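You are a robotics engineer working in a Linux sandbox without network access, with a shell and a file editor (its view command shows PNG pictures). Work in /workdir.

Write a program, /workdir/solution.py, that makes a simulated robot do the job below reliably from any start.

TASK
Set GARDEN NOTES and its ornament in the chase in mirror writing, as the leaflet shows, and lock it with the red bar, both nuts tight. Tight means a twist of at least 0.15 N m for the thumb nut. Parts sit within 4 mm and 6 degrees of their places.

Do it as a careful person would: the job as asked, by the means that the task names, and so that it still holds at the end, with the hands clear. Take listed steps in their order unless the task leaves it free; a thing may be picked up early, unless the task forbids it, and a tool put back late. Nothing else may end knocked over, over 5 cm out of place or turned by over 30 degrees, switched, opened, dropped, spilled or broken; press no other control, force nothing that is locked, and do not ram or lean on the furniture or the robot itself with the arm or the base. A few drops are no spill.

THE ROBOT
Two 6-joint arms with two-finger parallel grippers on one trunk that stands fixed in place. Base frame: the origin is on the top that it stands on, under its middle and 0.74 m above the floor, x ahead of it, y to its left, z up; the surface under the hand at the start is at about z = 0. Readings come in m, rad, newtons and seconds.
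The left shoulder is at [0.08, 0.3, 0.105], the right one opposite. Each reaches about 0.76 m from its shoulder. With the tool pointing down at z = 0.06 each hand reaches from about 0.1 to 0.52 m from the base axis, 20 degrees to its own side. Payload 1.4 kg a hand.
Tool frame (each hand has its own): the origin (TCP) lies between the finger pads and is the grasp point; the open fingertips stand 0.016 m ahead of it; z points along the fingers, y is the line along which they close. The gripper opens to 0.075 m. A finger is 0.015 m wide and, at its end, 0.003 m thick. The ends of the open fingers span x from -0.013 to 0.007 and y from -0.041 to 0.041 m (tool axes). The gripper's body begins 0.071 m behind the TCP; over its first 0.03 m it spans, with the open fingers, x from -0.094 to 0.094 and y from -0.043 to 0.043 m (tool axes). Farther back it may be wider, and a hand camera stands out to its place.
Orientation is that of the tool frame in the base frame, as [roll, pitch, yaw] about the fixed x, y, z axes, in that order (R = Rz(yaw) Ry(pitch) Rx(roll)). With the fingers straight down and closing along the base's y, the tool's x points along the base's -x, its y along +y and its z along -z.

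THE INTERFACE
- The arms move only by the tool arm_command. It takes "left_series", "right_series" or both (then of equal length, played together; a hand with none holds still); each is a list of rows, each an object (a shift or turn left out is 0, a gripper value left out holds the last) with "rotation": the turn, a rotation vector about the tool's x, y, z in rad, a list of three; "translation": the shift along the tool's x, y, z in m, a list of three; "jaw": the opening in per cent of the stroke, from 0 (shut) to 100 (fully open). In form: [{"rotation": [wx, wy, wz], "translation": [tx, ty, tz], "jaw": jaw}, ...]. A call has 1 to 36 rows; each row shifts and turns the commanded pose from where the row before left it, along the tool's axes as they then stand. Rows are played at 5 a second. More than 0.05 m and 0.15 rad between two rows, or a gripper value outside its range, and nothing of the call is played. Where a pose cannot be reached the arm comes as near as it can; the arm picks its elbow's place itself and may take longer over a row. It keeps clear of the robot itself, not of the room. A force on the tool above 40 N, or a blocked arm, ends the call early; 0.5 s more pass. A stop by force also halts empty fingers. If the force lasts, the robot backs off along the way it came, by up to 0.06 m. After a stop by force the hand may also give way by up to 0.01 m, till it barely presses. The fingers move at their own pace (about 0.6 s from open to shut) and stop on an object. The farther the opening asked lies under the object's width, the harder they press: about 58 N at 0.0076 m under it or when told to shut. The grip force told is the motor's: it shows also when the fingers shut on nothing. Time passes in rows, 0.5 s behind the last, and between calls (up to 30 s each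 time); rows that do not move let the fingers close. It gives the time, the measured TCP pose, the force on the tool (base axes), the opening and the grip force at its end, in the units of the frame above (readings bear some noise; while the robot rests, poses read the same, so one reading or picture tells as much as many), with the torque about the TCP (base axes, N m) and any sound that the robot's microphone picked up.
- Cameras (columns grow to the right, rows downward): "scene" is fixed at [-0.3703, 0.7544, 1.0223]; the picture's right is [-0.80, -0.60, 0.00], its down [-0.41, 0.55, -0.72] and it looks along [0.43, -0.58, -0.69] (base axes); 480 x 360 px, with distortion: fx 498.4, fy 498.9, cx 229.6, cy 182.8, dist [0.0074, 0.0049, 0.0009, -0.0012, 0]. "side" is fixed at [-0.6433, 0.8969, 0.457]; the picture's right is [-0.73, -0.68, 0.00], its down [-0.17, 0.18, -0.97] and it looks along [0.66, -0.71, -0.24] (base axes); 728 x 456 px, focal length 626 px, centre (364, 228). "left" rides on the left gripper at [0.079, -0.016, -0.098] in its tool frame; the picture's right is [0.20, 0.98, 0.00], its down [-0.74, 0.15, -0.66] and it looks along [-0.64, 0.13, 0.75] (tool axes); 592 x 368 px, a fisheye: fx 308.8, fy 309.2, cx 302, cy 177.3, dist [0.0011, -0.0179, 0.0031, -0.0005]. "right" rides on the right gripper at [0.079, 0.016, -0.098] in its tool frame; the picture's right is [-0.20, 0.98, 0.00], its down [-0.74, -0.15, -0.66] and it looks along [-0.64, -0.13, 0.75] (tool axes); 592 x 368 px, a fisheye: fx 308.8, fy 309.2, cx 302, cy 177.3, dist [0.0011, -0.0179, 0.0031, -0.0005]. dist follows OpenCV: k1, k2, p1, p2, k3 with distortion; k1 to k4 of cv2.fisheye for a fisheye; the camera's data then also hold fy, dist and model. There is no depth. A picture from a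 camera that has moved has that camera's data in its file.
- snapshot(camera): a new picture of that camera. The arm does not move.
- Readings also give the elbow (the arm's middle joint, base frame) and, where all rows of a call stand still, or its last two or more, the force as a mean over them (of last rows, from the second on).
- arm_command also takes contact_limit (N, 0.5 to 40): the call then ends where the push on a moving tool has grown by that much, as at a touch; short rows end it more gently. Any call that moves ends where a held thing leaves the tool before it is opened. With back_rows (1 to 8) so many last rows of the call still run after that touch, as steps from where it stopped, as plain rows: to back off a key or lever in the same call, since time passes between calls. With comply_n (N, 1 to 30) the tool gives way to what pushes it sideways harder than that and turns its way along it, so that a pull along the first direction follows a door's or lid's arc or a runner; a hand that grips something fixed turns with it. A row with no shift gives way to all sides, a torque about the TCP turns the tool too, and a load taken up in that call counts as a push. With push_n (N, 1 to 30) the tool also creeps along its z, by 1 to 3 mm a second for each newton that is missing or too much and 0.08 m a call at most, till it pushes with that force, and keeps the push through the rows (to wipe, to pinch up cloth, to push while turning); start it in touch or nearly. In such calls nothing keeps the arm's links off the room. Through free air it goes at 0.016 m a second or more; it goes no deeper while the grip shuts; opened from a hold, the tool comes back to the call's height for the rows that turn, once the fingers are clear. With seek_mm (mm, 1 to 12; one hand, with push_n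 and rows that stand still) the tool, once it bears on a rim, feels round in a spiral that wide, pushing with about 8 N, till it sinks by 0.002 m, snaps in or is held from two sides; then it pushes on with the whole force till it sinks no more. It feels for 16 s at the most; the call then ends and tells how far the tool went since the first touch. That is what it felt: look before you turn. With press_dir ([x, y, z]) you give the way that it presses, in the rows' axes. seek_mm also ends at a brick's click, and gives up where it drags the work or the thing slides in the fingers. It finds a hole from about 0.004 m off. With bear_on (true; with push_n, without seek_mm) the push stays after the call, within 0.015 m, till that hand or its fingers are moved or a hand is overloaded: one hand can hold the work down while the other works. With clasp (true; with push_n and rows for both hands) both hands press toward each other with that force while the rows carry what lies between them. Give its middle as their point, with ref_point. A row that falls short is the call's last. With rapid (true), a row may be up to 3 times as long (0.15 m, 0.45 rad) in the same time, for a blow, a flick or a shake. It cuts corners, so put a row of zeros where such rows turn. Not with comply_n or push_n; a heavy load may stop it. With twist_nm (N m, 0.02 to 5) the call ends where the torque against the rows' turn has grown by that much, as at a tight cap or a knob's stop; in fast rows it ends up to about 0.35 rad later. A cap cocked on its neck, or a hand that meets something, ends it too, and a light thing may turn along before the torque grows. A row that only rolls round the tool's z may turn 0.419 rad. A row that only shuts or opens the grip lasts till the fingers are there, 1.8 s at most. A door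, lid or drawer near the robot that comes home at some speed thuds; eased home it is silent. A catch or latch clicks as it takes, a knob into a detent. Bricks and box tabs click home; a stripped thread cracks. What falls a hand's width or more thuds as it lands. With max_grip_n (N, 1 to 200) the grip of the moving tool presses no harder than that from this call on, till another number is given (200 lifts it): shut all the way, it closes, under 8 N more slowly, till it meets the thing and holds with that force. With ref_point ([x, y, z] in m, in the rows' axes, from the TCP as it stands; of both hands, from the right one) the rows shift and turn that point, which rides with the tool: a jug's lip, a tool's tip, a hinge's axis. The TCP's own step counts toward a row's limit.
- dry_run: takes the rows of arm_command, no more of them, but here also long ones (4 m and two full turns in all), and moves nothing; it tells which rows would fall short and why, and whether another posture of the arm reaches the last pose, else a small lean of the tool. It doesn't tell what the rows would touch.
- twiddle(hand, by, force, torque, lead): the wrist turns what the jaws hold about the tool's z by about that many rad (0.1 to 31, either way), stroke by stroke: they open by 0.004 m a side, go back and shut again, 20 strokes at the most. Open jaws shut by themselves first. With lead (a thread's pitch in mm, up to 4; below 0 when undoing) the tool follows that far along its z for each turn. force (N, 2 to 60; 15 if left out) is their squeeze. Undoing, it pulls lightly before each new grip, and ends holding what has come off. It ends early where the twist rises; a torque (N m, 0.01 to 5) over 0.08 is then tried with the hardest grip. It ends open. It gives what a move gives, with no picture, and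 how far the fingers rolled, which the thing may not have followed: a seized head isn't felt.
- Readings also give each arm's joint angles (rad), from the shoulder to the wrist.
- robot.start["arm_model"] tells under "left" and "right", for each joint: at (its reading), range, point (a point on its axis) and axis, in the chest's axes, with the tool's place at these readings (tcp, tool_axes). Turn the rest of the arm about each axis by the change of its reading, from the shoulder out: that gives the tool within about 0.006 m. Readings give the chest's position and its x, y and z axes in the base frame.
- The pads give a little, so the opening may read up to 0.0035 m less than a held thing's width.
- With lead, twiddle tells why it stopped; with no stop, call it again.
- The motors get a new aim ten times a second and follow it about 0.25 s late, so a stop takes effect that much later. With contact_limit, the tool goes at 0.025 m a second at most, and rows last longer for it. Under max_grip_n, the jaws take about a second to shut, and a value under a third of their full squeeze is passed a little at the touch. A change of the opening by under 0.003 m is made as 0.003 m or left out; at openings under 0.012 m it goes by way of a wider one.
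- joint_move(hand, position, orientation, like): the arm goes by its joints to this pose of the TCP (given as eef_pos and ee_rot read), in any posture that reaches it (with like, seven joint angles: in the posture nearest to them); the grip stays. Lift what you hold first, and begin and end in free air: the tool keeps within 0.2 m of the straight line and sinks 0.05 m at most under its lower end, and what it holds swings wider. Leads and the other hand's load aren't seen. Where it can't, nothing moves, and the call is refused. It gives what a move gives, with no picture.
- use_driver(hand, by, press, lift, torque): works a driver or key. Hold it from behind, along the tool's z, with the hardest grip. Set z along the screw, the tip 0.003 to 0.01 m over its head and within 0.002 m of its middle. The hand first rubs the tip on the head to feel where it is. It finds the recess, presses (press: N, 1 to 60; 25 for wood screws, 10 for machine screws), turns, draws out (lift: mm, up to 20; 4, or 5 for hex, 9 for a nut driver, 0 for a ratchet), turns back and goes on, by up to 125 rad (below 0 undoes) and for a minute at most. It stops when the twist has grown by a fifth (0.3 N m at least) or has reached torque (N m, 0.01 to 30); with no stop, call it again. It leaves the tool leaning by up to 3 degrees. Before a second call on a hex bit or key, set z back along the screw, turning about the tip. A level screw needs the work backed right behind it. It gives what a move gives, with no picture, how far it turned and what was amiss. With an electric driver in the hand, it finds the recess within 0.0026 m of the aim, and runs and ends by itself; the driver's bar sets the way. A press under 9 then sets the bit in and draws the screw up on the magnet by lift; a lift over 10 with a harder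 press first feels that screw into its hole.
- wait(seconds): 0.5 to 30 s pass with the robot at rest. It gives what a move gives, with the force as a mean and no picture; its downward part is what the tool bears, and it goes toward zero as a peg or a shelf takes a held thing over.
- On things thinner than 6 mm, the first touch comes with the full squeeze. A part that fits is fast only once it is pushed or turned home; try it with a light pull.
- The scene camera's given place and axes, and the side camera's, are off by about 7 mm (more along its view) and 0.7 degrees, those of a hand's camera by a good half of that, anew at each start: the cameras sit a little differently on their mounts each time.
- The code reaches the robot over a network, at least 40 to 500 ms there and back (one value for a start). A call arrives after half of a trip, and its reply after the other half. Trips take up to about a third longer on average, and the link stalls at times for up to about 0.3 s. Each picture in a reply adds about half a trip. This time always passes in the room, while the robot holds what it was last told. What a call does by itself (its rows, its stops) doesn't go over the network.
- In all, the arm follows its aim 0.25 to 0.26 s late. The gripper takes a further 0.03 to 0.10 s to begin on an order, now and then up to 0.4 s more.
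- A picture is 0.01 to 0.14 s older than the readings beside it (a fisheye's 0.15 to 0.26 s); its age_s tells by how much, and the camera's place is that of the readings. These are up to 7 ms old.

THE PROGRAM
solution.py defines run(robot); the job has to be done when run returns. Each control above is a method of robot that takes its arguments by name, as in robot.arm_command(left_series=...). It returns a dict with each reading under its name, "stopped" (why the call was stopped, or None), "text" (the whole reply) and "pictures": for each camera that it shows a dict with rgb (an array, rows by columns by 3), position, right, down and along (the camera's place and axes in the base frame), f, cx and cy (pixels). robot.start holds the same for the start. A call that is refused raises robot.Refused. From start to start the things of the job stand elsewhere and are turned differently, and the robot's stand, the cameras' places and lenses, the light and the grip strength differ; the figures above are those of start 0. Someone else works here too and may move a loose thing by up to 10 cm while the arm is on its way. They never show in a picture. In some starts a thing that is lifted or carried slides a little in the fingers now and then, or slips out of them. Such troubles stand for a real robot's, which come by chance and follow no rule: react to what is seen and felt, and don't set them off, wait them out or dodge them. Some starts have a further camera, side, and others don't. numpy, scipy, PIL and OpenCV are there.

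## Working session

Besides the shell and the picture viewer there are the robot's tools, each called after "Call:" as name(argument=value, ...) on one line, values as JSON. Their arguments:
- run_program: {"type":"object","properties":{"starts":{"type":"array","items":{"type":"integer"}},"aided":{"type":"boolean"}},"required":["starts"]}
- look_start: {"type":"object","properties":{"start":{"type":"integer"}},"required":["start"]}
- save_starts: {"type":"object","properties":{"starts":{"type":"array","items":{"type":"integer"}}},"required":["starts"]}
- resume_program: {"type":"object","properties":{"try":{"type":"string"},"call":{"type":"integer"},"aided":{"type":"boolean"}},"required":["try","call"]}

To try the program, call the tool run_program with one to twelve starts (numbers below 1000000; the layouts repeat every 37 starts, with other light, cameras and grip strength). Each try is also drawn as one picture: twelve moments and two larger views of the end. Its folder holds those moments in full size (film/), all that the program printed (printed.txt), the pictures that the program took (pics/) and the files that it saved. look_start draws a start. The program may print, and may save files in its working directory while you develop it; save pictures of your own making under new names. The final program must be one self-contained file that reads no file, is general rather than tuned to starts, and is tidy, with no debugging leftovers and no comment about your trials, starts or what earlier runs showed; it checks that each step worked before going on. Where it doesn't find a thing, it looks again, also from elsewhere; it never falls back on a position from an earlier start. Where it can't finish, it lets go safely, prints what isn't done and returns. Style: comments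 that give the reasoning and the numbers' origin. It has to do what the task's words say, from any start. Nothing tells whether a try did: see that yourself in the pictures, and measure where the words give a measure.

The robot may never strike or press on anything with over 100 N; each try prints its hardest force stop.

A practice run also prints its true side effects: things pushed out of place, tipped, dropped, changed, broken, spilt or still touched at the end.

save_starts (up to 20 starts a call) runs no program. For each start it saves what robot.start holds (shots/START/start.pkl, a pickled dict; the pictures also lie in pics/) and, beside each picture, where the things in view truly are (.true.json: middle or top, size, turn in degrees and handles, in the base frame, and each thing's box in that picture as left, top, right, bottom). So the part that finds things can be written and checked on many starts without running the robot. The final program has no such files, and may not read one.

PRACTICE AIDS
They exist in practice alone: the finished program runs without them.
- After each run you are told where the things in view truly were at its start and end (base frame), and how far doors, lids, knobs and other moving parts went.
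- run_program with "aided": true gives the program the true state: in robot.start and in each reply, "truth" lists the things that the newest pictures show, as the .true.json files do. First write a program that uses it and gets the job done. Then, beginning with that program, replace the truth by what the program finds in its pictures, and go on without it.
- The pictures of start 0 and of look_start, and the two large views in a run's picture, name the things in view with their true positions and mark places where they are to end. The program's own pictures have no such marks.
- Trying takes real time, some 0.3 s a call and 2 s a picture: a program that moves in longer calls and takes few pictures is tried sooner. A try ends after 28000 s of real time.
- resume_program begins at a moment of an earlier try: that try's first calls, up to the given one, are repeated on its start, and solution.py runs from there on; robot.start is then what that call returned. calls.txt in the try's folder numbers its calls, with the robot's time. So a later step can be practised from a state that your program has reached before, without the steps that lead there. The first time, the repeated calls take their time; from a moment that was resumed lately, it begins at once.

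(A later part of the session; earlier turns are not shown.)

```bash
cd /workdir && head -c 1500 src/b_glyphs.py; echo ...; sed -n 1,20p src/c_parts.py; sed -n 112,125p src/c_parts.py; cat src/d_kin.py | cut -c1-135; sed -n 1,100p src/e_view.py | cut -c1-135
```

```text
# ---------------------------------------------------------------- the parts (mm, measured in hand pictures)

# Outlines of the raised faces as seen from above, x right and y to the head: anticlockwise, holes after a bar.
GLYPHS = {
    "E": "8.5,15.4 -8.3,15.6 -8.3,8.1 1.8,8.1 2,3.7 -6.8,3.7 -6.9,-3.3 1.6,-3.4 2.1,-8.1 -8.4,-8.1 "
         "-8.4,-15.5 8.6,-15.6",
    "T": "9.9,15.8 -9.9,15.8 -10,7.8 -3.4,7.8 -3.3,-14.8 3.2,-15.2 3.3,7.7 10,7.7",
    "N": "14.6,15.7 6,15.2 -5.9,0.4 -5.8,15.6 -14.4,15.7 -14.4,-15.5 -6.1,-15.1 5.9,-0.6 5.7,-15.3 "
         "14.5,-15.4",
    "A": "4.8,15.1 -4.7,15.5 -13.7,-15.2 -5.5,-15 -3.8,-11.2 3.7,-11 5.5,-14.8 13.6,-15.7 | 0.3,6.2 3,-3.8 "
         "-3.2,-3.7",
    "O": "13.3,0 12.9,4.8 11.3,8.4 9.6,11.3 7,13.4 3.9,14.7 0,15.3 -4,14.8 -7.2,13.6 -9.6,11.5 -11.5,8.5 "
         "-12.5,4.7 -13.2,0 -12.6,-4.8 -11.6,-8.5 -9.6,-11.5 -7.1,-13.6 -4,-14.7 0,-15.2 4,-14.8 7,-13.5 "
         "9.5,-11.2 11.5,-8.5 12.9,-4.8 | 5,0 4.7,-3.6 3.8,-6.1 2.2,-7.5 -0.1,-8.1 -2.3,-7.6 -3.8,-6.2 "
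         "-4.7,-3.6 -5.2,0 -5,3.7 -3.8,6.1 -2.2,7.5 0,8 2.3,7.5 4.1,6.3 4.7,3.6",
    "D": "11.6,15.4 0.9,15.4 -2.9,15 -5.9,13.5 -8.4,11.4 -9.9,8.3 -10.9,4.6 -11.4,0.1 -10.9,-4.6 -10,-8.3 "
         "-8.5,-11.4 -6,-13.6 -3,-15 1,-15.5 11.3,-15.4 | 3.8,7.8 3.7,-7.7 1.1,-7.8 -0.7,-7.2 -2.3,-5.9 "
         "-3.4,-3.6 -3.6,0 -3.3,3.6 -2.4,6.1 -0.9,7.5 1,7.9",
    "G": "-0.2,15.5 -4.2,14.9 -7.8,13.3 -10.4,10.4 -11.7,6.8 -11.9,4 -5.7,3.9 -4.1,6.7 -2.4,7.9 -0.7,8.2 "
         "...
WIDTH = dict(N=32, E=20, D=26, R=24, A=30, G=27, leaf=35, S=21, T=23, O=29)
BLOCK_LENGTH, BLOCK_BODY, BLOCK_TOP = 34, 20.4, 23.3
STICK_LENGTH, STICK_WIDTH, STICK_TOP = 160, 21, 12.8
BAR_WIDTH, BAR_TOP, BAR_HOLE = 24, 9.8, 3.4
NUT_RADIUS, NUT_BOSS, NUT_TOP, NUT_HOLE = 11, 3.2, 12, 3.1
# The chase, from its middle: outer half sizes, inner faces of the side and head walls, where the side walls end.
CHASE_X, CHASE_Y, SIDE, HEAD, WALL_END = 91, 85.2, 80.9, 75.1, -56
FLOOR, WALL_TOP = 7.6, 17.2
STUD_X, STUD_Y, STUD_RADIUS, STUD_TOP = 55, -69, 3, 26.6

# A tumbled block is a box of bare wood, with its face to -y or down: the upright kind, and the box's sizes.
TUMBLED = {f"{kind} on its {side}": (kind, size) for kind, width in WIDTH.items() for side, size in (
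    ("side", (BLOCK_LENGTH, BLOCK_BODY, width)), ("end", (width, BLOCK_BODY, BLOCK_LENGTH)),
    ("face", (BLOCK_LENGTH, width, BLOCK_TOP)))}

# What is of the material SCREEN only hides other things.
TABLE, WOOD, INK, STICK, RED, BRASS, PLATE, WALL, HOLE, BARE, SCREEN = range(11)

# Pictures are balanced so that the table is grey. For each pair of materials (inside an outline, outside it),
# the mix of R, G, B that is higher inside. Mixes of colour, not of brightness, are blind to shadows and gloss.

def upright(kind):
    return TUMBLED[kind][0] if kind in TUMBLED else kind


def footprint(kind):
    x, y = SHAPES[kind][0].high[:2]
    return np.c_[rectangle(-x, x, -y, y), np.zeros(4)]


def crown(kind):
    return np.array([0, 0, SHAPES[kind][-1].high[Z]])


# ---------------------------------------------------------------- the arms (from robot.start["arm_model"])

AXES = Z, Y, Y, Y, X, Z
LINKS = [shift(0.02, 0, 0), shift(0, 0, 0.264), shift(-0.06, 0, 0.245), shift(0, 0, 0.074), shift(),
         shift(0.044, 0, 0.1663)]
# The elbow is kept from stretching out (0.24), where it would hardly move the hand any more.
LOWEST = np.array([-2.58, -1.535, 0.5, -1.535, -1.535, -2.059])
HIGHEST = np.array([2.58, 2.059, 3.054, 1.535, 1.535, 2.059])
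DOWN = turn(Y, np.pi)

# A finger as cross-sections (mm, fitted to its outline in the hand pictures): z, x from and to, y from and to,
# with y counted from the pad.
FINGER = np.array([[16, 0.2, 5.3, 0.3, 0.3], [15.6, -4.5, 6.7, 0.2, 2.7], [1.8, -16.7, 6.7, 0.1, 5.1],
                   [-12, -29.3, 6.8, 0.9, 7.5], [-21.7, -38, 7, 1.5, 11.4], [-43.7, -57.6, 7, 2.8, 20.6],
                   [-54, -56.6, 7, 2.4, 24.8]]) * MM
TIP = 0.016
STROKE = 0.075


def chain(joints):
    """The frames of the six joints and of the tool, from the arm's foot."""
    frames = [np.eye(4)]
    for axis, angle, link in zip(AXES, joints, LINKS):
        frames.append(frames[-1] @ turn(axis, angle) @ link)
    return frames


def solve_joints(tool):
    """The joint angles for a tool pose from the arm's foot, elbow up, limits aside."""
    wrist = tool[:3, 3] - tool[:3, :3] @ LINKS[5][:3, 3]
    heading = np.arctan2(wrist[Y], wrist[X])
    m = turn(Z, -heading) @ tool
    pitch = np.arctan2(m[0, 2], m[2, 2]) % (2 * np.pi)
    out = np.hypot(wrist[X], wrist[Y]) - LINKS[0][X, 3] - LINKS[3][Z, 3] * np.sin(pitch)
    up = wrist[Z] - LINKS[3][Z, 3] * np.cos(pitch)
    upper, fore, crook = LINKS[1][Z, 3], length(LINKS[2][:3, 3]), np.arctan2(-LINKS[2][X, 3], LINKS[2][Z, 3])
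    cosine = max(-1, min(1, (out ** 2 + up ** 2 - upper ** 2 - fore ** 2) / (2 * upper * fore)))
    bend = np.arccos(cosine)
    shoulder = np.arctan2(out, up) - np.arctan2(fore * np.sin(bend), upper + fore * cosine)
    return np.array([heading, shoulder, bend + crook, pitch - shoulder - bend - crook,
                     -np.arcsin(np.clip(m[1, 2], -1, 1)), np.arctan2(m[1, 0], m[1, 1])])


def leeway(joints):
    """How far each joint is from its nearer limit."""
    return np.minimum(joints - LOWEST, HIGHEST - joints)


def weight_torques(frames):
    """The torques of the links' weights; rough masses will do, as each joint's give is learnt."""
    points = np.array([frame[:3, 3] for frame in frames])
    middles, masses = (points[1:-1] + points[2:]) / 2, np.array([1.5, 1.0, 0.5, 0.4, 0.75])
    torques = np.zeros(6)
    for j in range(1, 6):
        lever = masses[j - 1:] @ (middles[j - 1:] - points[j])
        torques[j] = 9.81 * (lever[X] * frames[j][Y, AXES[j]] - lever[Y] * frames[j][X, AXES[j]])
    return torques


def finger_corners(width):
    """Both fingers' cross-sections in the tool frame: finger, section, corner, xyz."""
    z, x0, x1, y0, y1 = FINGER.T
    return np.array([np.stack([np.c_[x, side * (width / 2 + y), z] for x, y in ((x0, y0), (x1, y0), (x1, y1), (x0, y1))], 1)
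                     for side in (-1, 1)])


class ArmModel:
    """Where an arm's hand truly is, for what its motors read."""

    # The errors and how large each may be. The task gives 2 to 6 degrees and some millimetres in all. The slack is
    # what the rest can't explain, and holds only near the posture where it was seen. Blur shifts edges (pixels).
    OFFSET, GIVE, FOOT, TOOL, SLACK, BLUR = slice(0, 6), slice(6, 12), slice(12, 18), slice(18, 24), slice(24, 30), 30
    SPREAD = np.r_[[0.02] * 3, [0.04] * 3, [0.005] * 3, [0.02] * 3, [0.01] * 5, 0.001,
                   [0.002] * 3, [0.007] * 3, [0.001] * 3, [0.005] * 3, 0.2]

    def __init__(self, name):
        self.name, self.sign = name, 1 if name == "right" else -1
        self.foot = shift(0.06, -0.3 * self.sign, 0.105)
        self.errors = np.zeros(len(self.SPREAD))
        # The camera's nominal place and axes, as the task gives them; the fingers' outline corrects them.
        along = np.array([-0.643, -0.133 * self.sign, 0.754])
        right = np.array([-0.203 * self.sign, 0.979, 0])
        self.mount = shift(0.0787, 0.0162 * self.sign, -0.0981)
        self.mount[:3, :3] = Rotation.from_matrix(np.c_[right, np.cross(along, right), along]).as_matrix()
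        self.joints, self.width, self.seen_at = np.zeros(6), STROKE, np.zeros(6)

    def read(self, reply):
        angles = reply[self.name + "_joint angles"]
        self.joints = np.array([self.sign * angles[0], angles[1], angles[3], angles[4],
                                self.sign * (angles[5] - np.pi / 2), self.sign * angles[6]])
        self.width = reply[self.name + "_gripper_width"]

    def nudge(self, step):
        self.errors = self.errors + step

    def frames_at(self, joints, errors):
        true = joints + errors[self.OFFSET] + errors[self.GIVE] * weight_torques(chain(joints))
        return self.foot @ pose_of(errors[self.FOOT]) @ np.array(chain(true))

    def tool_at(self, joints, errors=None):
        e = self.errors if errors is None else errors
        return self.frames_at(joints, e)[-1] @ pose_of(e[self.TOOL] + e[self.SLACK])

    def joints_for(self, tool):
        """What the motors must read for a true tool pose."""
        e = self.errors
        from_foot = inverse(self.foot @ pose_of(e[self.FOOT])) @ tool
        joints = solve_joints(from_foot @ inverse(pose_of(e[self.TOOL] + e[self.SLACK]))) - e[self.OFFSET]
        return joints - e[self.GIVE] * weight_torques(chain(joints))

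    @property
    def pose(self):
        return self.tool_at(self.joints)

    def sensitivity(self):
        """How the tool moves, in its own frame, with each error."""
        back = inverse(self.pose)
        return np.array([step_of(back @ self.tool_at(self.joints, self.errors + 1e-5 * e)) * 1e5
                         for e in np.eye(len(self.errors))]).T

    def own_gap(self, joints, points):
        """How far points of the hand keep from where the robot, going by its motors, won't let them go: round the
        foot's plate, the column and the upper arm. The sizes are fitted to the answers of dry_run, within 8 mm."""
        frames = self.foot @ np.array(chain(joints))
        (foot, shoulder, elbow), points = frames[:3, :3, 3], apply(frames[-1], points)
        plate = length(np.maximum(np.abs(points - foot * [1, 1, 0]) - [0.008, 0.076, 0.044], 0)) - 0.033
        column = length(points[:, None] - np.linspace(foot * [1, 1, 0.2], shoulder, 5)) - 0.042
        return min(plate.min(), column.min(), length(points[:, None] - np.linspace(shoulder, elbow, 14)).min() - 0.03)

    def balls(self, joints):
        """The arm as balls (x, y, z, radius): 6 each for foot, upper arm and forearm, 2 for the wrist, then the hand."""
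        frames = self.frames_at(joints, self.errors)
        foot, shoulder, elbow, crook, wrist = frames[:5, :3, 3]
        links = np.linspace([foot * [1, 1, 0.2], shoulder, elbow], [shoulder, elbow, crook], 6, axis=1).reshape(-1, 3)
        hand = np.array([(-44, 0, -115, 45), (-60, 0, -85, 45), (0, 0, -85, 45), (50, 0, -95, 40),
                         (85, 16 * self.sign, -110, 30), (-25, 30, -50, 35), (-25, -30, -50, 35), (-5, 0, -15, 30)]) * MM
        return np.c_[np.vstack([links, wrist, wrist - 0.06 * frames[4, :3, X], apply(frames[-1], hand[:, :3])]),
                     np.r_[[0.05] * 12, np.linspace(0.062, 0.038, 6), 0.036, 0.039, hand[:, 3]]]


# ---------------------------------------------------------------- pictures

# Blur lets the brighter side of an edge grow, by about this many pixels into the dark faces of the type.
INK_BLUR = 0.35
# The table's colour under plain light. Pictures are divided by it, and then by each camera's own cast.
PALE_WOOD = np.array([1.21, 1, 0.72])


class View:
    """One picture of a hand's camera."""

    def __init__(self, picture):
        self.focal, self.centre = np.array([picture["f"], picture["fy"]]), np.array([picture["cx"], picture["cy"]])
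        self.distortion = np.r_[np.array(picture["dist"])[::-1], 1]
        self.rgb = (picture["rgb"] / PALE_WOOD).astype(np.float32)
        self.hidden = np.zeros(self.rgb.shape[:2], np.uint8)
        self.camera, self.ink_blur, self.blurred = np.eye(4), INK_BLUR, {}

    def project(self, points):
        """Pixels of points in the camera's frame, by the fisheye model."""
        off_axis = np.hypot(points[..., X], points[..., Y]) + 1e-12
        angle = np.arctan2(off_axis, points[..., Z])
        bent = angle * np.polyval(self.distortion, np.minimum(angle, 1.4) ** 2)
        return self.centre + self.focal * points[..., :2] * (bent / off_axis)[..., None]

    def rays(self, pixels):
        flat = (pixels - self.centre) / self.focal
        angle = bent = length(flat) + 1e-12
        for _ in range(4):
            angle = bent / np.polyval(self.distortion, angle ** 2)
        return np.concatenate([flat * (np.sin(angle) / bent)[..., None], np.cos(angle)[..., None]], -1)

    def slopes(self, points, normals):
        """Pixels that the points move along the normals for each metre along the camera's axes."""
        here = self.project(points)
        return np.stack([((self.project(points + 1e-6 * e) - here) * normals).sum(1) for e in np.eye(3)], 1) * 1e6

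    def edge_pixels(self, points, tangents):
        """Pixels and outward normals of outline points in the camera's frame."""
        pixels = self.project(points)
        along = self.project(points + 1e-5 * tangents) - pixels
        return pixels, along[:, ::-1] * [-1, 1] / (length(along)[:, None] + 1e-12)

    @staticmethod
    def pick(image, pixels, outside=0):
        pixels = np.float32(pixels)
        values = cv2.remap(image, pixels.reshape(len(pixels), -1, 2), None, cv2.INTER_LINEAR, borderValue=[outside] * 3)
        return values.reshape(pixels.shape[:-1] + image.shape[2:])

    def finger_mask(self, mount, width, scale=1):
        mask = np.zeros(np.array(self.hidden.shape) * scale, np.uint8)
        for sections in finger_corners(width):
            for near, far in zip(sections, sections[1:]):
                rings = np.linspace(near, far, 3)
                rings = np.concatenate([rings, (rings + np.roll(rings, 1, 1)) / 2], 1)
                pixels = (self.project(apply(inverse(mount), rings)) + 0.5) * scale - 0.5
                for half in (pixels[:2], pixels[1:]):
                    cv2.fillConvexPoly(mask, cv2.convexHull(np.int32(half.reshape(-1, 2) * 8)), 1, shift=3)
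        return mask

    def hide_robot(self, arm, arms=()):
        """Mark the fingers, the gripper's body (the lowest rows), the arms and the lens's dark corners."""
        hidden = self.finger_mask(arm.mount, arm.width)
        rows, columns = np.indices(hidden.shape)
        hidden[(rows > 300) | (np.hypot(columns - self.centre[0], rows - self.centre[1]) > 295)] = 1
        for other in arms:
            balls = other.balls(other.joints)[:12 if other is arm else None]
            for point, radius in zip(apply(inverse(arm.pose @ arm.mount), balls[:, :3]), balls[:, 3]):
                if point[Z] > 0:
                    size = self.focal[0] * np.arcsin(min(radius / length(point), 1))
                    cv2.circle(hidden, tuple(int(v) for v in self.project(point)), int(size), 1, -1)
        self.hidden = cv2.dilate(hidden, np.ones((7, 7), np.uint8))

    def shows(self, points, camera):
        """The pixels of a grid of points, and which of them show well from this camera pose.

        Beyond 55 degrees from the vertical parts hide too much of themselves, and beyond 0.42 m they are too small."""
        pixels, rays = self.project(apply(inverse(camera), points)), points - camera[:3, 3]
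        near = length(rays) < np.minimum(0.42, -rays[..., Z] / np.cos(55 * DEG))
        return pixels, near & (self.pick(self.hidden, pixels, 1) == 0)

    def cast_over(self, points):
        """The commonest hue of these points on the table, if enough of them show."""
        pixels, good = self.shows(points, self.camera)
        colours = self.pick(cv2.blur(self.rgb, (3, 3)), pixels)[good] + 1
        hues, hue = colours / colours[:, 1:2], np.ones(3)
        for window in (0.14, 0.07, 0.04):
            near = np.abs(hues - hue).max(1) < window
            if near.sum() < 150:
                return []
            hue = np.median(hues[near], 0)
        return [hue]

    def paint_over(self, y):
        """Give the wall beyond this y the table's hue, so that parts stand out from both alike."""
        eye, rows, columns = self.camera[:3, 3], *np.indices(self.hidden.shape)[:, 2::4, 2::4]
        rays = self.rays(np.stack([columns, rows], -1)) @ self.camera[:3, :3].T
        beyond = np.uint8(rays[..., Y] * eye[Z] < np.minimum(0, rays[..., Z]) * (eye[Y] - y))
        r, g, b = cv2.split(self.rgb)
        grey = (cv2.resize(beyond, self.hidden.shape[::-1]) > 0) & (b > r)
```

```bash
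cd /workdir && cp solution.py keep/final_candidate_040.py && cp -r src keep/src040 && md5sum solution.py
```

```text
65f5faf06ccb2f5c58d62a338f8567f0  solution.py
```

Call:
run_program(starts=[296,297,298,299,300,301,302,303,304,305,306,307])

```text
start 296: the program ran to its end; ended at 1582 s after 651 calls; force stops 0; side effects: none; picture: runs/040_start296/film.png
truly, at the start (base frame, m): type chase middle [0.375, -0.03, 0.013], turned -90.0 degrees; spacing stick middle [0.314, 0.156, 0.007], turned 1.0 degrees; letter g block middle [0.253, -0.224, 0.012], turned -4.0 degrees; letter a block middle [0.477, 0.105, 0.012], turned 167.0 degrees; letter r block middle [0.124, -0.184, 0.012], turned 136.0 degrees; letter d block middle [0.185, 0.041, 0.012], turned -117.0 degrees; letter e block middle [0.271, 0.222, 0.012], turned 113.0 degrees; letter n block middle [0.421, -0.417, 0.012], turned -118.0 degrees; spacing stick middle [0.332, 0.347, 0.007], turned 173.0 degrees; letter n block middle [0.118, -0.011, 0.012], turned 47.0 degrees; letter o block middle [0.497, -0.15, 0.012], turned -58.0 degrees; letter t block middle [0.423, 0.239, 0.012], turned -170.0 degrees; letter e block middle [0.397, -0.163, 0.012], turned -150.0 degrees; letter s block middle [0.123, -0.074, 0.012], turned -45.0 degrees; leaf block middle [0.242, -0.083, 0.012], turned 63.0 degrees; spacing stick middle [0.457, -0.273, 0.007], turned -78.0 degrees
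truly, at the end (base frame, m): type chase middle [0.374, -0.03, 0.013], turned -90.0 degrees; spacing stick middle [0.384, -0.029, 0.014], turned -90.0 degrees; letter g block middle [0.411, -0.095, 0.019], turned -90.0 degrees; letter a block middle [0.412, -0.066, 0.019], turned -90.0 degrees; letter r block middle [0.412, -0.039, 0.019], turned -90.0 degrees; letter d block middle [0.412, -0.014, 0.019], turned -90.0 degrees; letter e block middle [0.357, -0.015, 0.019], turned -90.0 degrees; letter n block middle [0.356, -0.093, 0.019], turned 90.0 degrees; spacing stick middle [0.329, -0.029, 0.014], turned 90.0 degrees; letter n block middle [0.412, 0.035, 0.019], turned 90.0 degrees; letter o block middle [0.357, -0.062, 0.019], turned -90.0 degrees; letter t block middle [0.357, -0.036, 0.019], turned -90.0 degrees; letter e block middle [0.412, 0.009, 0.019], turned -90.0 degrees; letter s block middle [0.357, 0.006, 0.019], turned -90.0 degrees; leaf block middle [0.357, 0.034, 0.019], turned -90.0 degrees; spacing stick middle [0.439, -0.03, 0.014], turned 90.0 degrees
The forme is set and locked.

start 297: the program ran to its end; ended at 1472 s after 623 calls; force stops 0; side effects: none; picture: runs/040_start297/film.png
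truly, at the start (base frame, m): type chase middle [0.416, -0.032, 0.013], turned -93.0 degrees; spacing stick middle [0.266, 0.218, 0.007], turned 11.0 degrees; letter g block middle [0.108, 0.068, 0.012], turned -13.0 degrees; letter a block middle [0.485, 0.305, 0.012], turned -135.0 degrees; letter r block middle [0.196, -0.22, 0.012], turned 91.0 degrees; letter d block middle [0.125, 0.005, 0.012], turned 126.0 degrees; letter e block middle [0.289, 0.059, 0.012], turned 13.0 degrees; letter n block middle [0.347, -0.193, 0.012], turned 35.0 degrees; spacing stick middle [0.309, 0.332, 0.007], turned 37.0 degrees; letter n block middle [0.466, 0.195, 0.012], turned -150.0 degrees; letter o block middle [0.26, -0.375, 0.012], turned -5.0 degrees; letter t block middle [0.309, 0.135, 0.012], turned -91.0 degrees; letter e block middle [0.408, -0.209, 0.012], turned 95.0 degrees; letter s block middle [0.19, -0.152, 0.012], turned -168.0 degrees; leaf block middle [0.395, 0.116, 0.012], turned -175.0 degrees; spacing stick middle [0.504, -0.362, 0.007], turned 150.0 degrees
truly, at the end (base frame, m): type chase middle [0.416, -0.031, 0.013], turned -93.0 degrees; spacing stick middle [0.371, -0.028, 0.014], turned -93.0 degrees; letter g block middle [0.45, -0.099, 0.019], turned -93.0 degrees; letter a block middle [0.452, -0.07, 0.019], turned -93.0 degrees; letter r block middle [0.453, -0.042, 0.019], turned -93.0 degrees; letter d block middle [0.454, -0.017, 0.019], turned -93.0 degrees; letter e block middle [0.399, -0.016, 0.019], turned -93.0 degrees; letter n block middle [0.395, -0.094, 0.019], turned 87.0 degrees; spacing stick middle [0.426, -0.031, 0.014], turned -93.0 degrees; letter n block middle [0.457, 0.032, 0.019], turned 87.0 degrees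; letter o block middle [0.397, -0.063, 0.019], turned 87.0 degrees; letter t block middle [0.398, -0.037, 0.019], turned -93.0 degrees; letter e block middle [0.456, 0.006, 0.019], turned -93.0 degrees; letter s block middle [0.4, 0.005, 0.019], turned -93.0 degrees; leaf block middle [0.402, 0.033, 0.019], turned -93.0 degrees; spacing stick middle [0.481, -0.034, 0.014], turned -93.0 degrees
stick: the stick does not lie as it seemed to
The forme is set and locked.

start 298: the program ran to its end; ended at 1741 s after 668 calls; force stops 0; side effects: none; picture: runs/040_start298/film.png
truly, at the start (base frame, m): type chase middle [0.375, -0.03, 0.013], turned -90.0 degrees; spacing stick middle [0.3, 0.207, 0.007], turned -10.0 degrees; letter g block middle [0.158, -0.052, 0.012], turned -38.0 degrees; letter a block middle [0.494, 0.077, 0.012], turned -114.0 degrees; letter r block middle [0.207, -0.333, 0.012], turned -48.0 degrees; letter d block middle [0.383, 0.108, 0.012], turned 134.0 degrees; letter e block middle [0.454, 0.15, 0.012], turned 2.0 degrees; letter n block middle [0.275, -0.219, 0.012], turned 133.0 degrees; spacing stick middle [0.319, 0.322, 0.007], turned -21.0 degrees; letter n block middle [0.299, 0.144, 0.012], turned -7.0 degrees; letter o block middle [0.233, -0.273, 0.012], turned 85.0 degrees; letter t block middle [0.211, 0.016, 0.012], turned 170.0 degrees; letter e block middle [0.23, -0.155, 0.012], turned -121.0 degrees; letter s block middle [0.472, -0.165, 0.012], turned 5.0 degrees; leaf block middle [0.426, 0.234, 0.012], turned -103.0 degrees; spacing stick middle [0.364, -0.26, 0.007], turned 87.0 degrees
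truly, at the end (base frame, m): type chase middle [0.375, -0.03, 0.013], turned -90.0 degrees; spacing stick middle [0.385, -0.03, 0.014], turned -90.0 degrees; letter g block middle [0.412, -0.096, 0.019], turned -90.0 degrees; letter a block middle [0.412, -0.067, 0.019], turned -90.0 degrees; letter r block middle [0.412, -0.039, 0.019], turned -90.0 degrees; letter d block middle [0.412, -0.014, 0.019], turned -90.0 degrees; letter e block middle [0.357, -0.015, 0.019], turned -90.0 degrees; letter n block middle [0.357, -0.094, 0.019], turned -90.0 degrees; spacing stick middle [0.33, -0.029, 0.014], turned -90.0 degrees; letter n block middle [0.412, 0.035, 0.019], turned -90.0 degrees; letter o block middle [0.357, -0.063, 0.019], turned 90.0 degrees; letter t block middle [0.357, -0.037, 0.019], turned -90.0 degrees; letter e block middle [0.412, 0.009, 0.019], turned -90.0 degrees; letter s block middle [0.357, 0.005, 0.019], turned -90.0 degrees; leaf block middle [0.357, 0.034, 0.019], turned -90.0 degrees; spacing stick middle [0.44, -0.031, 0.014], turned -90.0 degrees
E: the E does not lie as it seemed to
The forme is set and locked.

start 299: the program ran to its end; ended at 1673 s after 760 calls; force stops 0; side effects: none; picture: runs/040_start299/film.png
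truly, at the start (base frame, m): type chase middle [0.325, -0.03, 0.013], turned -90.0 degrees; spacing stick middle [0.213, 0.203, 0.007], turned -81.0 degrees; letter g block middle [0.172, -0.346, 0.012], turned -26.0 degrees; letter a block middle [0.347, 0.234, 0.012], turned -106.0 degrees; letter r block middle [0.444, -0.114, 0.012], turned -12.0 degrees; letter d block middle [0.141, 0.15, 0.012], turned -100.0 degrees; letter e block middle [0.363, 0.123, 0.012], turned 174.0 degrees; letter n block middle [0.383, -0.262, 0.012], turned 13.0 degrees; spacing stick middle [0.34, 0.305, 0.007], turned 6.0 degrees; letter n block middle [0.414, 0.38, 0.012], turned 167.0 degrees; letter o block middle [0.226, -0.216, 0.012], turned 99.0 degrees; letter t block middle [0.148, 0.312, 0.012], turned -137.0 degrees; letter e block middle [0.151, -0.196, 0.012], turned -65.0 degrees; letter s block middle [0.128, 0.006, 0.012], turned -134.0 degrees; leaf block middle [0.416, 0.218, 0.012], turned -125.0 degrees; spacing stick middle [0.337, -0.323, 0.007], turned -9.0 degrees
truly, at the end (base frame, m): type chase middle [0.325, -0.03, 0.013], turned -90.0 degrees; spacing stick middle [0.279, -0.029, 0.014], turned -90.0 degrees; letter g block middle [0.362, -0.095, 0.019], turned -90.0 degrees; letter a block middle [0.362, -0.066, 0.019], turned -90.0 degrees; letter r block middle [0.362, -0.039, 0.019], turned -90.0 degrees; letter d block middle [0.362, -0.014, 0.019], turned -90.0 degrees; letter e block middle [0.307, -0.015, 0.019], turned -90.0 degrees; letter n block middle [0.362, 0.035, 0.019], turned 90.0 degrees; spacing stick middle [0.334, -0.03, 0.014], turned -90.0 degrees; letter n block middle [0.307, -0.093, 0.019], turned 90.0 degrees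; letter o block middle [0.307, -0.063, 0.019], turned 90.0 degrees; letter t block middle [0.307, -0.037, 0.019], turned -90.0 degrees; letter e block middle [0.362, 0.009, 0.019], turned -90.0 degrees; letter s block middle [0.307, 0.005, 0.019], turned -90.0 degrees; leaf block middle [0.307, 0.034, 0.019], turned -90.0 degrees; spacing stick middle [0.389, -0.03, 0.014], turned 90.0 degrees
bar: the bar does not go onto the studs
nut: the nut is not seen on its stud
The forme is set and locked.

start 300: the program ran to its end; ended at 1549 s after 695 calls; force stops 0; side effects: none; picture: runs/040_start300/film.png
truly, at the start (base frame, m): type chase middle [0.344, 0.088, 0.013], turned 177.0 degrees; spacing stick middle [0.356, 0.26, 0.007], turned -9.0 degrees; letter g block middle [0.396, -0.379, 0.012], turned 41.0 degrees; letter a block middle [0.482, 0.358, 0.012], turned 12.0 degrees; letter r block middle [0.418, -0.258, 0.012], turned 16.0 degrees; letter d block middle [0.503, 0.224, 0.012], turned -47.0 degrees; letter e block middle [0.223, -0.22, 0.012], turned 129.0 degrees; letter n block middle [0.429, -0.082, 0.012], turned 165.0 degrees; spacing stick middle [0.36, 0.31, 0.007], turned 0.0 degrees; letter n block middle [0.187, 0.258, 0.012], turned -9.0 degrees; letter o block middle [0.499, -0.122, 0.012], turned 175.0 degrees; letter t block middle [0.483, 0.125, 0.012], turned -40.0 degrees; letter e block middle [0.371, -0.057, 0.012], turned -178.0 degrees; letter s block middle [0.088, -0.157, 0.012], turned -4.0 degrees; leaf block middle [0.129, 0.095, 0.012], turned -135.0 degrees; spacing stick middle [0.437, -0.318, 0.007], turned 4.0 degrees
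truly, at the end (base frame, m): type chase middle [0.344, 0.088, 0.013], turned 177.0 degrees; spacing stick middle [0.341, 0.023, 0.014], turned -3.0 degrees; letter g block middle [0.277, 0.054, 0.019], turned 177.0 degrees; letter a block middle [0.306, 0.053, 0.019], turned 177.0 degrees; letter r block middle [0.334, 0.051, 0.019], turned 177.0 degrees; letter d block middle [0.359, 0.05, 0.019], turned 177.0 degrees; letter e block middle [0.36, 0.105, 0.019], turned 177.0 degrees; letter n block middle [0.408, 0.048, 0.019], turned 177.0 degrees; spacing stick middle [0.345, 0.078, 0.014], turned -3.0 degrees; letter n block middle [0.282, 0.109, 0.019], turned -3.0 degrees; letter o block middle [0.313, 0.107, 0.019], turned 177.0 degrees; letter t block middle [0.339, 0.106, 0.019], turned 177.0 degrees; letter e block middle [0.382, 0.049, 0.019], turned 177.0 degrees; letter s block middle [0.381, 0.104, 0.019], turned 177.0 degrees; leaf block middle [0.409, 0.103, 0.019], turned 177.0 degrees; spacing stick middle [0.346, 0.133, 0.014], turned -3.0 degrees
T: the T has slipped
The forme is set and locked.

start 301: the program ran to its end; ended at 1348 s after 594 calls; force stops 0; side effects: none; picture: runs/040_start301/film.png
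truly, at the start (base frame, m): type chase middle [0.358, -0.045, 0.013], turned -102.0 degrees; spacing stick middle [0.398, 0.149, 0.007], turned -170.0 degrees; letter g block middle [0.487, -0.248, 0.012], turned 169.0 degrees; letter a block middle [0.496, 0.023, 0.012], turned -160.0 degrees; letter r block middle [0.188, -0.112, 0.012], turned -95.0 degrees; letter d block middle [0.35, 0.294, 0.012], turned 56.0 degrees; letter e block middle [0.398, 0.376, 0.012], turned 148.0 degrees; letter n block middle [0.43, -0.247, 0.012], turned -117.0 degrees; spacing stick middle [0.534, 0.304, 0.007], turned -4.0 degrees; letter n block middle [0.245, 0.113, 0.012], turned 45.0 degrees; letter o block middle [0.286, -0.21, 0.012], turned -89.0 degrees; letter t block middle [0.145, 0.118, 0.012], turned -102.0 degrees; letter e block middle [0.364, -0.26, 0.012], turned -96.0 degrees; letter s block middle [0.438, -0.194, 0.012], turned 105.0 degrees; leaf block middle [0.074, 0.106, 0.012], turned 144.0 degrees; spacing stick middle [0.35, -0.347, 0.007], turned 180.0 degrees
truly, at the end (base frame, m): type chase middle [0.358, -0.045, 0.013], turned -102.0 degrees; spacing stick middle [0.368, -0.047, 0.014], turned 78.0 degrees; letter g block middle [0.381, -0.117, 0.019], turned -102.0 degrees; letter a block middle [0.387, -0.089, 0.019], turned -102.0 degrees; letter r block middle [0.392, -0.062, 0.019], turned -102.0 degrees; letter d block middle [0.398, -0.037, 0.019], turned -102.0 degrees; letter e block middle [0.344, -0.027, 0.019], turned -102.0 degrees; letter n block middle [0.327, -0.104, 0.019], turned -102.0 degrees; spacing stick middle [0.313, -0.036, 0.014], turned -102.0 degrees; letter n block middle [0.408, 0.011, 0.019], turned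 -102.0 degrees; letter o block middle [0.334, -0.074, 0.019], turned 78.0 degrees; letter t block middle [0.339, -0.048, 0.019], turned -102.0 degrees; letter e block middle [0.403, -0.015, 0.019], turned -102.0 degrees; letter s block middle [0.348, -0.007, 0.019], turned -102.0 degrees; leaf block middle [0.354, 0.021, 0.019], turned -102.0 degrees; spacing stick middle [0.421, -0.058, 0.014], turned -102.0 degrees
The forme is set and locked.

start 302: the program ran to its end; ended at 1359 s after 584 calls; force stops 0; side effects: none; picture: runs/040_start302/film.png
truly, at the start (base frame, m): type chase middle [0.375, -0.03, 0.013], turned -90.0 degrees; spacing stick middle [0.365, 0.265, 0.007], turned -3.0 degrees; letter g block middle [0.096, -0.148, 0.012], turned -99.0 degrees; letter a block middle [0.222, 0.196, 0.012], turned -61.0 degrees; letter r block middle [0.389, -0.151, 0.012], turned 177.0 degrees; letter d block middle [0.172, 0.099, 0.012], turned -106.0 degrees; letter e block middle [0.184, -0.152, 0.012], turned -77.0 degrees; letter n block middle [0.455, -0.203, 0.012], turned 42.0 degrees; spacing stick middle [0.36, 0.31, 0.007], turned 0.0 degrees; letter n block middle [0.288, 0.116, 0.012], turned -150.0 degrees; letter o block middle [0.547, -0.311, 0.012], turned 54.0 degrees; letter t block middle [0.419, 0.155, 0.012], turned 91.0 degrees; letter e block middle [0.326, -0.162, 0.012], turned -124.0 degrees; letter s block middle [0.467, -0.304, 0.012], turned -142.0 degrees; leaf block middle [0.344, 0.357, 0.012], turned -167.0 degrees; spacing stick middle [0.33, -0.262, 0.007], turned 41.0 degrees
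truly, at the end (base frame, m): type chase middle [0.375, -0.03, 0.013], turned -90.0 degrees; spacing stick middle [0.384, -0.03, 0.014], turned -90.0 degrees; letter g block middle [0.412, -0.096, 0.019], turned -90.0 degrees; letter a block middle [0.412, -0.066, 0.019], turned -90.0 degrees; letter r block middle [0.412, -0.039, 0.019], turned -90.0 degrees; letter d block middle [0.412, -0.014, 0.019], turned -90.0 degrees; letter e block middle [0.412, 0.009, 0.019], turned -90.0 degrees; letter n block middle [0.357, -0.093, 0.019], turned 90.0 degrees; spacing stick middle [0.329, -0.03, 0.014], turned -90.0 degrees; letter n block middle [0.412, 0.035, 0.019], turned 90.0 degrees; letter o block middle [0.357, -0.063, 0.019], turned -90.0 degrees; letter t block middle [0.357, -0.037, 0.019], turned -90.0 degrees; letter e block middle [0.357, -0.015, 0.019], turned -90.0 degrees; letter s block middle [0.357, 0.005, 0.019], turned -90.0 degrees; leaf block middle [0.357, 0.034, 0.019], turned -90.0 degrees; spacing stick middle [0.44, -0.031, 0.014], turned 90.0 degrees
The forme is set and locked.

start 303: the program ran to its end; ended at 1334 s after 600 calls; force stops 0; side effects: none; picture: runs/040_start303/film.png
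truly, at the start (base frame, m): type chase middle [0.375, -0.03, 0.013], turned -90.0 degrees; spacing stick middle [0.414, 0.181, 0.007], turned 86.0 degrees; letter g block middle [0.471, -0.194, 0.012], turned 116.0 degrees; letter a block middle [0.188, 0.301, 0.012], turned 157.0 degrees; letter r block middle [0.277, -0.192, 0.012], turned -163.0 degrees; letter d block middle [0.239, 0.169, 0.012], turned 107.0 degrees; letter e block middle [0.318, 0.098, 0.012], turned -65.0 degrees; letter n block middle [0.354, -0.19, 0.012], turned 126.0 degrees; spacing stick middle [0.338, 0.342, 0.007], turned -164.0 degrees; letter n block middle [0.273, 0.237, 0.012], turned 107.0 degrees; letter o block middle [0.348, -0.253, 0.012], turned 3.0 degrees; letter t block middle [0.49, -0.04, 0.012], turned -175.0 degrees; letter e block middle [0.357, -0.338, 0.012], turned -139.0 degrees; letter s block middle [0.242, -0.012, 0.012], turned -40.0 degrees; leaf block middle [0.186, -0.109, 0.012], turned -40.0 degrees; spacing stick middle [0.429, -0.346, 0.007], turned 91.0 degrees
truly, at the end (base frame, m): type chase middle [0.374, -0.03, 0.013], turned -90.0 degrees; spacing stick middle [0.329, -0.03, 0.014], turned -90.0 degrees; letter g block middle [0.412, -0.096, 0.019], turned -90.0 degrees; letter a block middle [0.412, -0.067, 0.019], turned -90.0 degrees; letter r block middle [0.412, -0.039, 0.019], turned -90.0 degrees; letter d block middle [0.412, -0.014, 0.019], turned -90.0 degrees; letter e block middle [0.412, 0.009, 0.019], turned -90.0 degrees; letter n block middle [0.357, -0.094, 0.019], turned -90.0 degrees; spacing stick middle [0.384, -0.03, 0.014], turned 90.0 degrees; letter n block middle [0.412, 0.035, 0.019], turned 90.0 degrees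; letter o block middle [0.357, -0.063, 0.019], turned 90.0 degrees; letter t block middle [0.357, -0.037, 0.019], turned -90.0 degrees; letter e block middle [0.357, -0.016, 0.019], turned -90.0 degrees; letter s block middle [0.357, 0.005, 0.019], turned -90.0 degrees; leaf block middle [0.357, 0.033, 0.019], turned -90.0 degrees; spacing stick middle [0.439, -0.031, 0.014], turned -90.0 degrees
The forme is set and locked.

start 304: the program ran to its end; ended at 1603 s after 637 calls; force stops 0; side effects: none; picture: runs/040_start304/film.png
truly, at the start (base frame, m): type chase middle [0.358, -0.101, 0.013], turned -86.0 degrees; spacing stick middle [0.411, 0.147, 0.007], turned -14.0 degrees; letter g block middle [0.177, -0.386, 0.012], turned -54.0 degrees; letter a block middle [0.352, 0.058, 0.012], turned -32.0 degrees; letter r block middle [0.228, -0.017, 0.012], turned 160.0 degrees; letter d block middle [0.142, -0.051, 0.012], turned -58.0 degrees; letter e block middle [0.351, 0.267, 0.012], turned -162.0 degrees; letter n block middle [0.179, -0.231, 0.012], turned -36.0 degrees; spacing stick middle [0.36, 0.21, 0.007], turned 0.0 degrees; letter n block middle [0.29, 0.269, 0.012], turned 165.0 degrees; letter o block middle [0.428, -0.381, 0.012], turned -5.0 degrees; letter t block middle [0.553, 0.217, 0.012], turned 29.0 degrees; letter e block middle [0.201, -0.153, 0.012], turned -149.0 degrees; letter s block middle [0.331, -0.309, 0.012], turned -40.0 degrees; leaf block middle [0.438, -0.284, 0.012], turned -55.0 degrees; spacing stick middle [0.32, -0.438, 0.007], turned -134.0 degrees
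truly, at the end (base frame, m): type chase middle [0.357, -0.101, 0.013], turned -86.0 degrees; spacing stick middle [0.367, -0.1, 0.014], turned -86.0 degrees; letter g block middle [0.398, -0.164, 0.019], turned -86.0 degrees; letter a block middle [0.397, -0.135, 0.019], turned -87.0 degrees; letter r block middle [0.395, -0.108, 0.019], turned -87.0 degrees; letter d block middle [0.393, -0.083, 0.019], turned -86.0 degrees; letter e block middle [0.339, -0.087, 0.019], turned -86.0 degrees; letter n block middle [0.39, -0.034, 0.019], turned 94.0 degrees; spacing stick middle [0.312, -0.103, 0.014], turned -86.0 degrees; letter n block middle [0.343, -0.165, 0.019], turned -86.0 degrees; letter o block middle [0.341, -0.135, 0.019], turned 93.0 degrees; letter t block middle [0.34, -0.109, 0.019], turned -86.0 degrees; letter e block middle [0.392, -0.06, 0.019], turned -86.0 degrees; letter s block middle [0.337, -0.067, 0.019], turned -87.0 degrees; leaf block middle [0.336, -0.039, 0.019], turned -86.0 degrees; spacing stick middle [0.422, -0.097, 0.014], turned -86.0 degrees
N: the N does not lie as it seemed to
The forme is set and locked.

start 305: the program ran to its end; ended at 1386 s after 561 calls; force stops 0; side effects: none; picture: runs/040_start305/film.png
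truly, at the start (base frame, m): type chase middle [0.375, -0.03, 0.013], turned -90.0 degrees; spacing stick middle [0.364, 0.255, 0.007], turned 5.0 degrees; letter g block middle [0.269, -0.178, 0.012], turned 93.0 degrees; letter a block middle [0.317, 0.137, 0.012], turned 3.0 degrees; letter r block middle [0.253, -0.083, 0.012], turned 164.0 degrees; letter d block middle [0.262, 0.164, 0.012], turned 70.0 degrees; letter e block middle [0.196, 0.13, 0.012], turned 23.0 degrees; letter n block middle [0.36, -0.315, 0.012], turned -168.0 degrees; spacing stick middle [0.353, 0.351, 0.007], turned -19.0 degrees; letter n block middle [0.455, 0.191, 0.012], turned 27.0 degrees; letter o block middle [0.336, -0.23, 0.012], turned -112.0 degrees; letter t block middle [0.391, 0.201, 0.012], turned 19.0 degrees; letter e block middle [0.154, -0.104, 0.012], turned -5.0 degrees; letter s block middle [0.166, -0.189, 0.012], turned 149.0 degrees; leaf block middle [0.202, 0.218, 0.012], turned -81.0 degrees; spacing stick middle [0.342, -0.383, 0.007], turned -173.0 degrees
truly, at the end (base frame, m): type chase middle [0.374, -0.03, 0.013], turned -90.0 degrees; spacing stick middle [0.439, -0.03, 0.014], turned -90.0 degrees; letter g block middle [0.412, -0.095, 0.019], turned -90.0 degrees; letter a block middle [0.412, -0.066, 0.019], turned -90.0 degrees; letter r block middle [0.412, -0.039, 0.019], turned -90.0 degrees; letter d block middle [0.412, -0.014, 0.019], turned -90.0 degrees; letter e block middle [0.412, 0.009, 0.019], turned -90.0 degrees; letter n block middle [0.357, -0.093, 0.019], turned -90.0 degrees; spacing stick middle [0.384, -0.03, 0.014], turned -90.0 degrees; letter n block middle [0.412, 0.035, 0.019], turned -90.0 degrees; letter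 o block middle [0.357, -0.063, 0.019], turned -90.0 degrees; letter t block middle [0.357, -0.037, 0.019], turned -90.0 degrees; letter e block middle [0.357, -0.015, 0.019], turned -90.0 degrees; letter s block middle [0.357, 0.005, 0.019], turned -90.0 degrees; leaf block middle [0.357, 0.034, 0.019], turned -90.0 degrees; spacing stick middle [0.329, -0.031, 0.014], turned -90.0 degrees
The forme is set and locked.

start 306: the program ran to its end; ended at 1724 s after 706 calls; force stops 0; side effects: none; picture: runs/040_start306/film.png
truly, at the start (base frame, m): type chase middle [0.356, 0.018, 0.013], turned -87.0 degrees; spacing stick middle [0.296, 0.226, 0.007], turned 109.0 degrees; letter g block middle [0.215, -0.178, 0.012], turned 29.0 degrees; letter a block middle [0.491, 0.072, 0.012], turned -116.0 degrees; letter r block middle [0.177, -0.105, 0.012], turned -16.0 degrees; letter d block middle [0.183, 0.153, 0.012], turned 134.0 degrees; letter e block middle [0.407, 0.165, 0.012], turned 113.0 degrees; letter n block middle [0.469, -0.19, 0.012], turned 65.0 degrees; spacing stick middle [0.196, 0.38, 0.007], turned -37.0 degrees; letter n block middle [0.565, 0.248, 0.012], turned 71.0 degrees; letter o block middle [0.198, -0.405, 0.012], turned -86.0 degrees; letter t block middle [0.179, 0.061, 0.012], turned -68.0 degrees; letter e block middle [0.16, -0.211, 0.012], turned -140.0 degrees; letter s block middle [0.385, -0.122, 0.012], turned -35.0 degrees; leaf block middle [0.155, 0.271, 0.012], turned -58.0 degrees; spacing stick middle [0.255, -0.298, 0.007], turned 179.0 degrees
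truly, at the end (base frame, m): type chase middle [0.355, 0.018, 0.013], turned -87.0 degrees; spacing stick middle [0.42, 0.022, 0.014], turned 93.0 degrees; letter g block middle [0.396, -0.045, 0.019], turned -87.0 degrees; letter a block middle [0.395, -0.016, 0.019], turned -87.0 degrees; letter r block middle [0.393, 0.012, 0.019], turned -87.0 degrees; letter d block middle [0.392, 0.037, 0.019], turned -87.0 degrees; letter e block middle [0.39, 0.06, 0.019], turned -87.0 degrees; letter n block middle [0.389, 0.085, 0.019], turned 93.0 degrees; spacing stick middle [0.31, 0.015, 0.014], turned -87.0 degrees; letter n block middle [0.341, -0.045, 0.019], turned -87.0 degrees; letter o block middle [0.339, -0.015, 0.019], turned 93.0 degrees; letter t block middle [0.338, 0.011, 0.019], turned -87.0 degrees; letter e block middle [0.337, 0.032, 0.019], turned -87.0 degrees; letter s block middle [0.336, 0.053, 0.019], turned -87.0 degrees; leaf block middle [0.334, 0.081, 0.019], turned -87.0 degrees; spacing stick middle [0.365, 0.019, 0.014], turned -87.0 degrees
N: something is in the way, 9 mm too high
The forme is set and locked.

start 307: the program ran to its end; ended at 1559 s after 693 calls; force stops 0; side effects: none; picture: runs/040_start307/film.png
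truly, at the start (base frame, m): type chase middle [0.37, -0.034, 0.013], turned -91.0 degrees; spacing stick middle [0.311, 0.255, 0.007], turned 178.0 degrees; letter g block middle [0.123, -0.001, 0.012], turned -163.0 degrees; letter a block middle [0.485, 0.134, 0.012], turned 87.0 degrees; letter r block middle [0.257, -0.277, 0.012], turned -27.0 degrees; letter d block middle [0.428, 0.143, 0.012], turned -52.0 degrees; letter e block middle [0.499, 0.071, 0.012], turned 74.0 degrees; letter n block middle [0.371, -0.381, 0.012], turned 1.0 degrees; spacing stick middle [0.498, 0.319, 0.007], turned 179.0 degrees; letter n block middle [0.318, 0.1, 0.012], turned -38.0 degrees; letter o block middle [0.38, -0.238, 0.012], turned 176.0 degrees; letter t block middle [0.355, 0.17, 0.012], turned -33.0 degrees; letter e block middle [0.519, -0.29, 0.012], turned 94.0 degrees; letter s block middle [0.259, -0.199, 0.012], turned -29.0 degrees; leaf block middle [0.191, 0.162, 0.012], turned 59.0 degrees; spacing stick middle [0.271, -0.333, 0.007], turned 4.0 degrees
truly, at the end (base frame, m): type chase middle [0.37, -0.034, 0.013], turned -91.0 degrees; spacing stick middle [0.38, -0.034, 0.014], turned 89.0 degrees; letter g block middle [0.406, -0.101, 0.019], turned -91.0 degrees; letter a block middle [0.407, -0.072, 0.019], turned -91.0 degrees; letter r block middle [0.407, -0.044, 0.019], turned -91.0 degrees; letter d block middle [0.408, -0.019, 0.019], turned -91.0 degrees; letter e block middle [0.353, -0.019, 0.019], turned -91.0 degrees; letter n block middle [0.351, -0.098, 0.019], turned -91.0 degrees; spacing stick middle [0.324, -0.032, 0.014], turned 89.0 degrees; letter n block middle [0.409, 0.03, 0.019], turned -91.0 degrees; letter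 o block middle [0.352, -0.067, 0.019], turned -91.0 degrees; letter t block middle [0.352, -0.041, 0.019], turned -91.0 degrees; letter e block middle [0.408, 0.004, 0.019], turned -91.0 degrees; letter s block middle [0.353, 0.002, 0.019], turned -91.0 degrees; leaf block middle [0.354, 0.03, 0.019], turned -91.0 degrees; spacing stick middle [0.435, -0.036, 0.014], turned 89.0 degrees
N: the N does not lie as it seemed to
R: the R has slipped
The forme is set and locked.
```

```bash
cd /workdir; md5sum solution.py; ls runs | tail -20; ls runs/040_start299 runs/040_start299/film | head -50
```

```text
65f5faf06ccb2f5c58d62a338f8567f0  solution.py
039_start288
039_start289
039_start290
039_start291
039_start292
039_start293
039_start294
039_start295
040_start296
040_start297
040_start298
040_start299
040_start300
040_start301
040_start302
040_start303
040_start304
040_start305
040_start306
040_start307
runs/040_start299:
calls.txt
film
film.png
pics
printed.txt
solution.py

runs/040_start299/film:
00_0s.png
01_63s.png
02_108s.png
03_176s.png
04_255s.png
05_404s.png
06_566s.png
07_821s.png
08_960s.png
09_1187s.png
10_1389s.png
11_1673s.png
```

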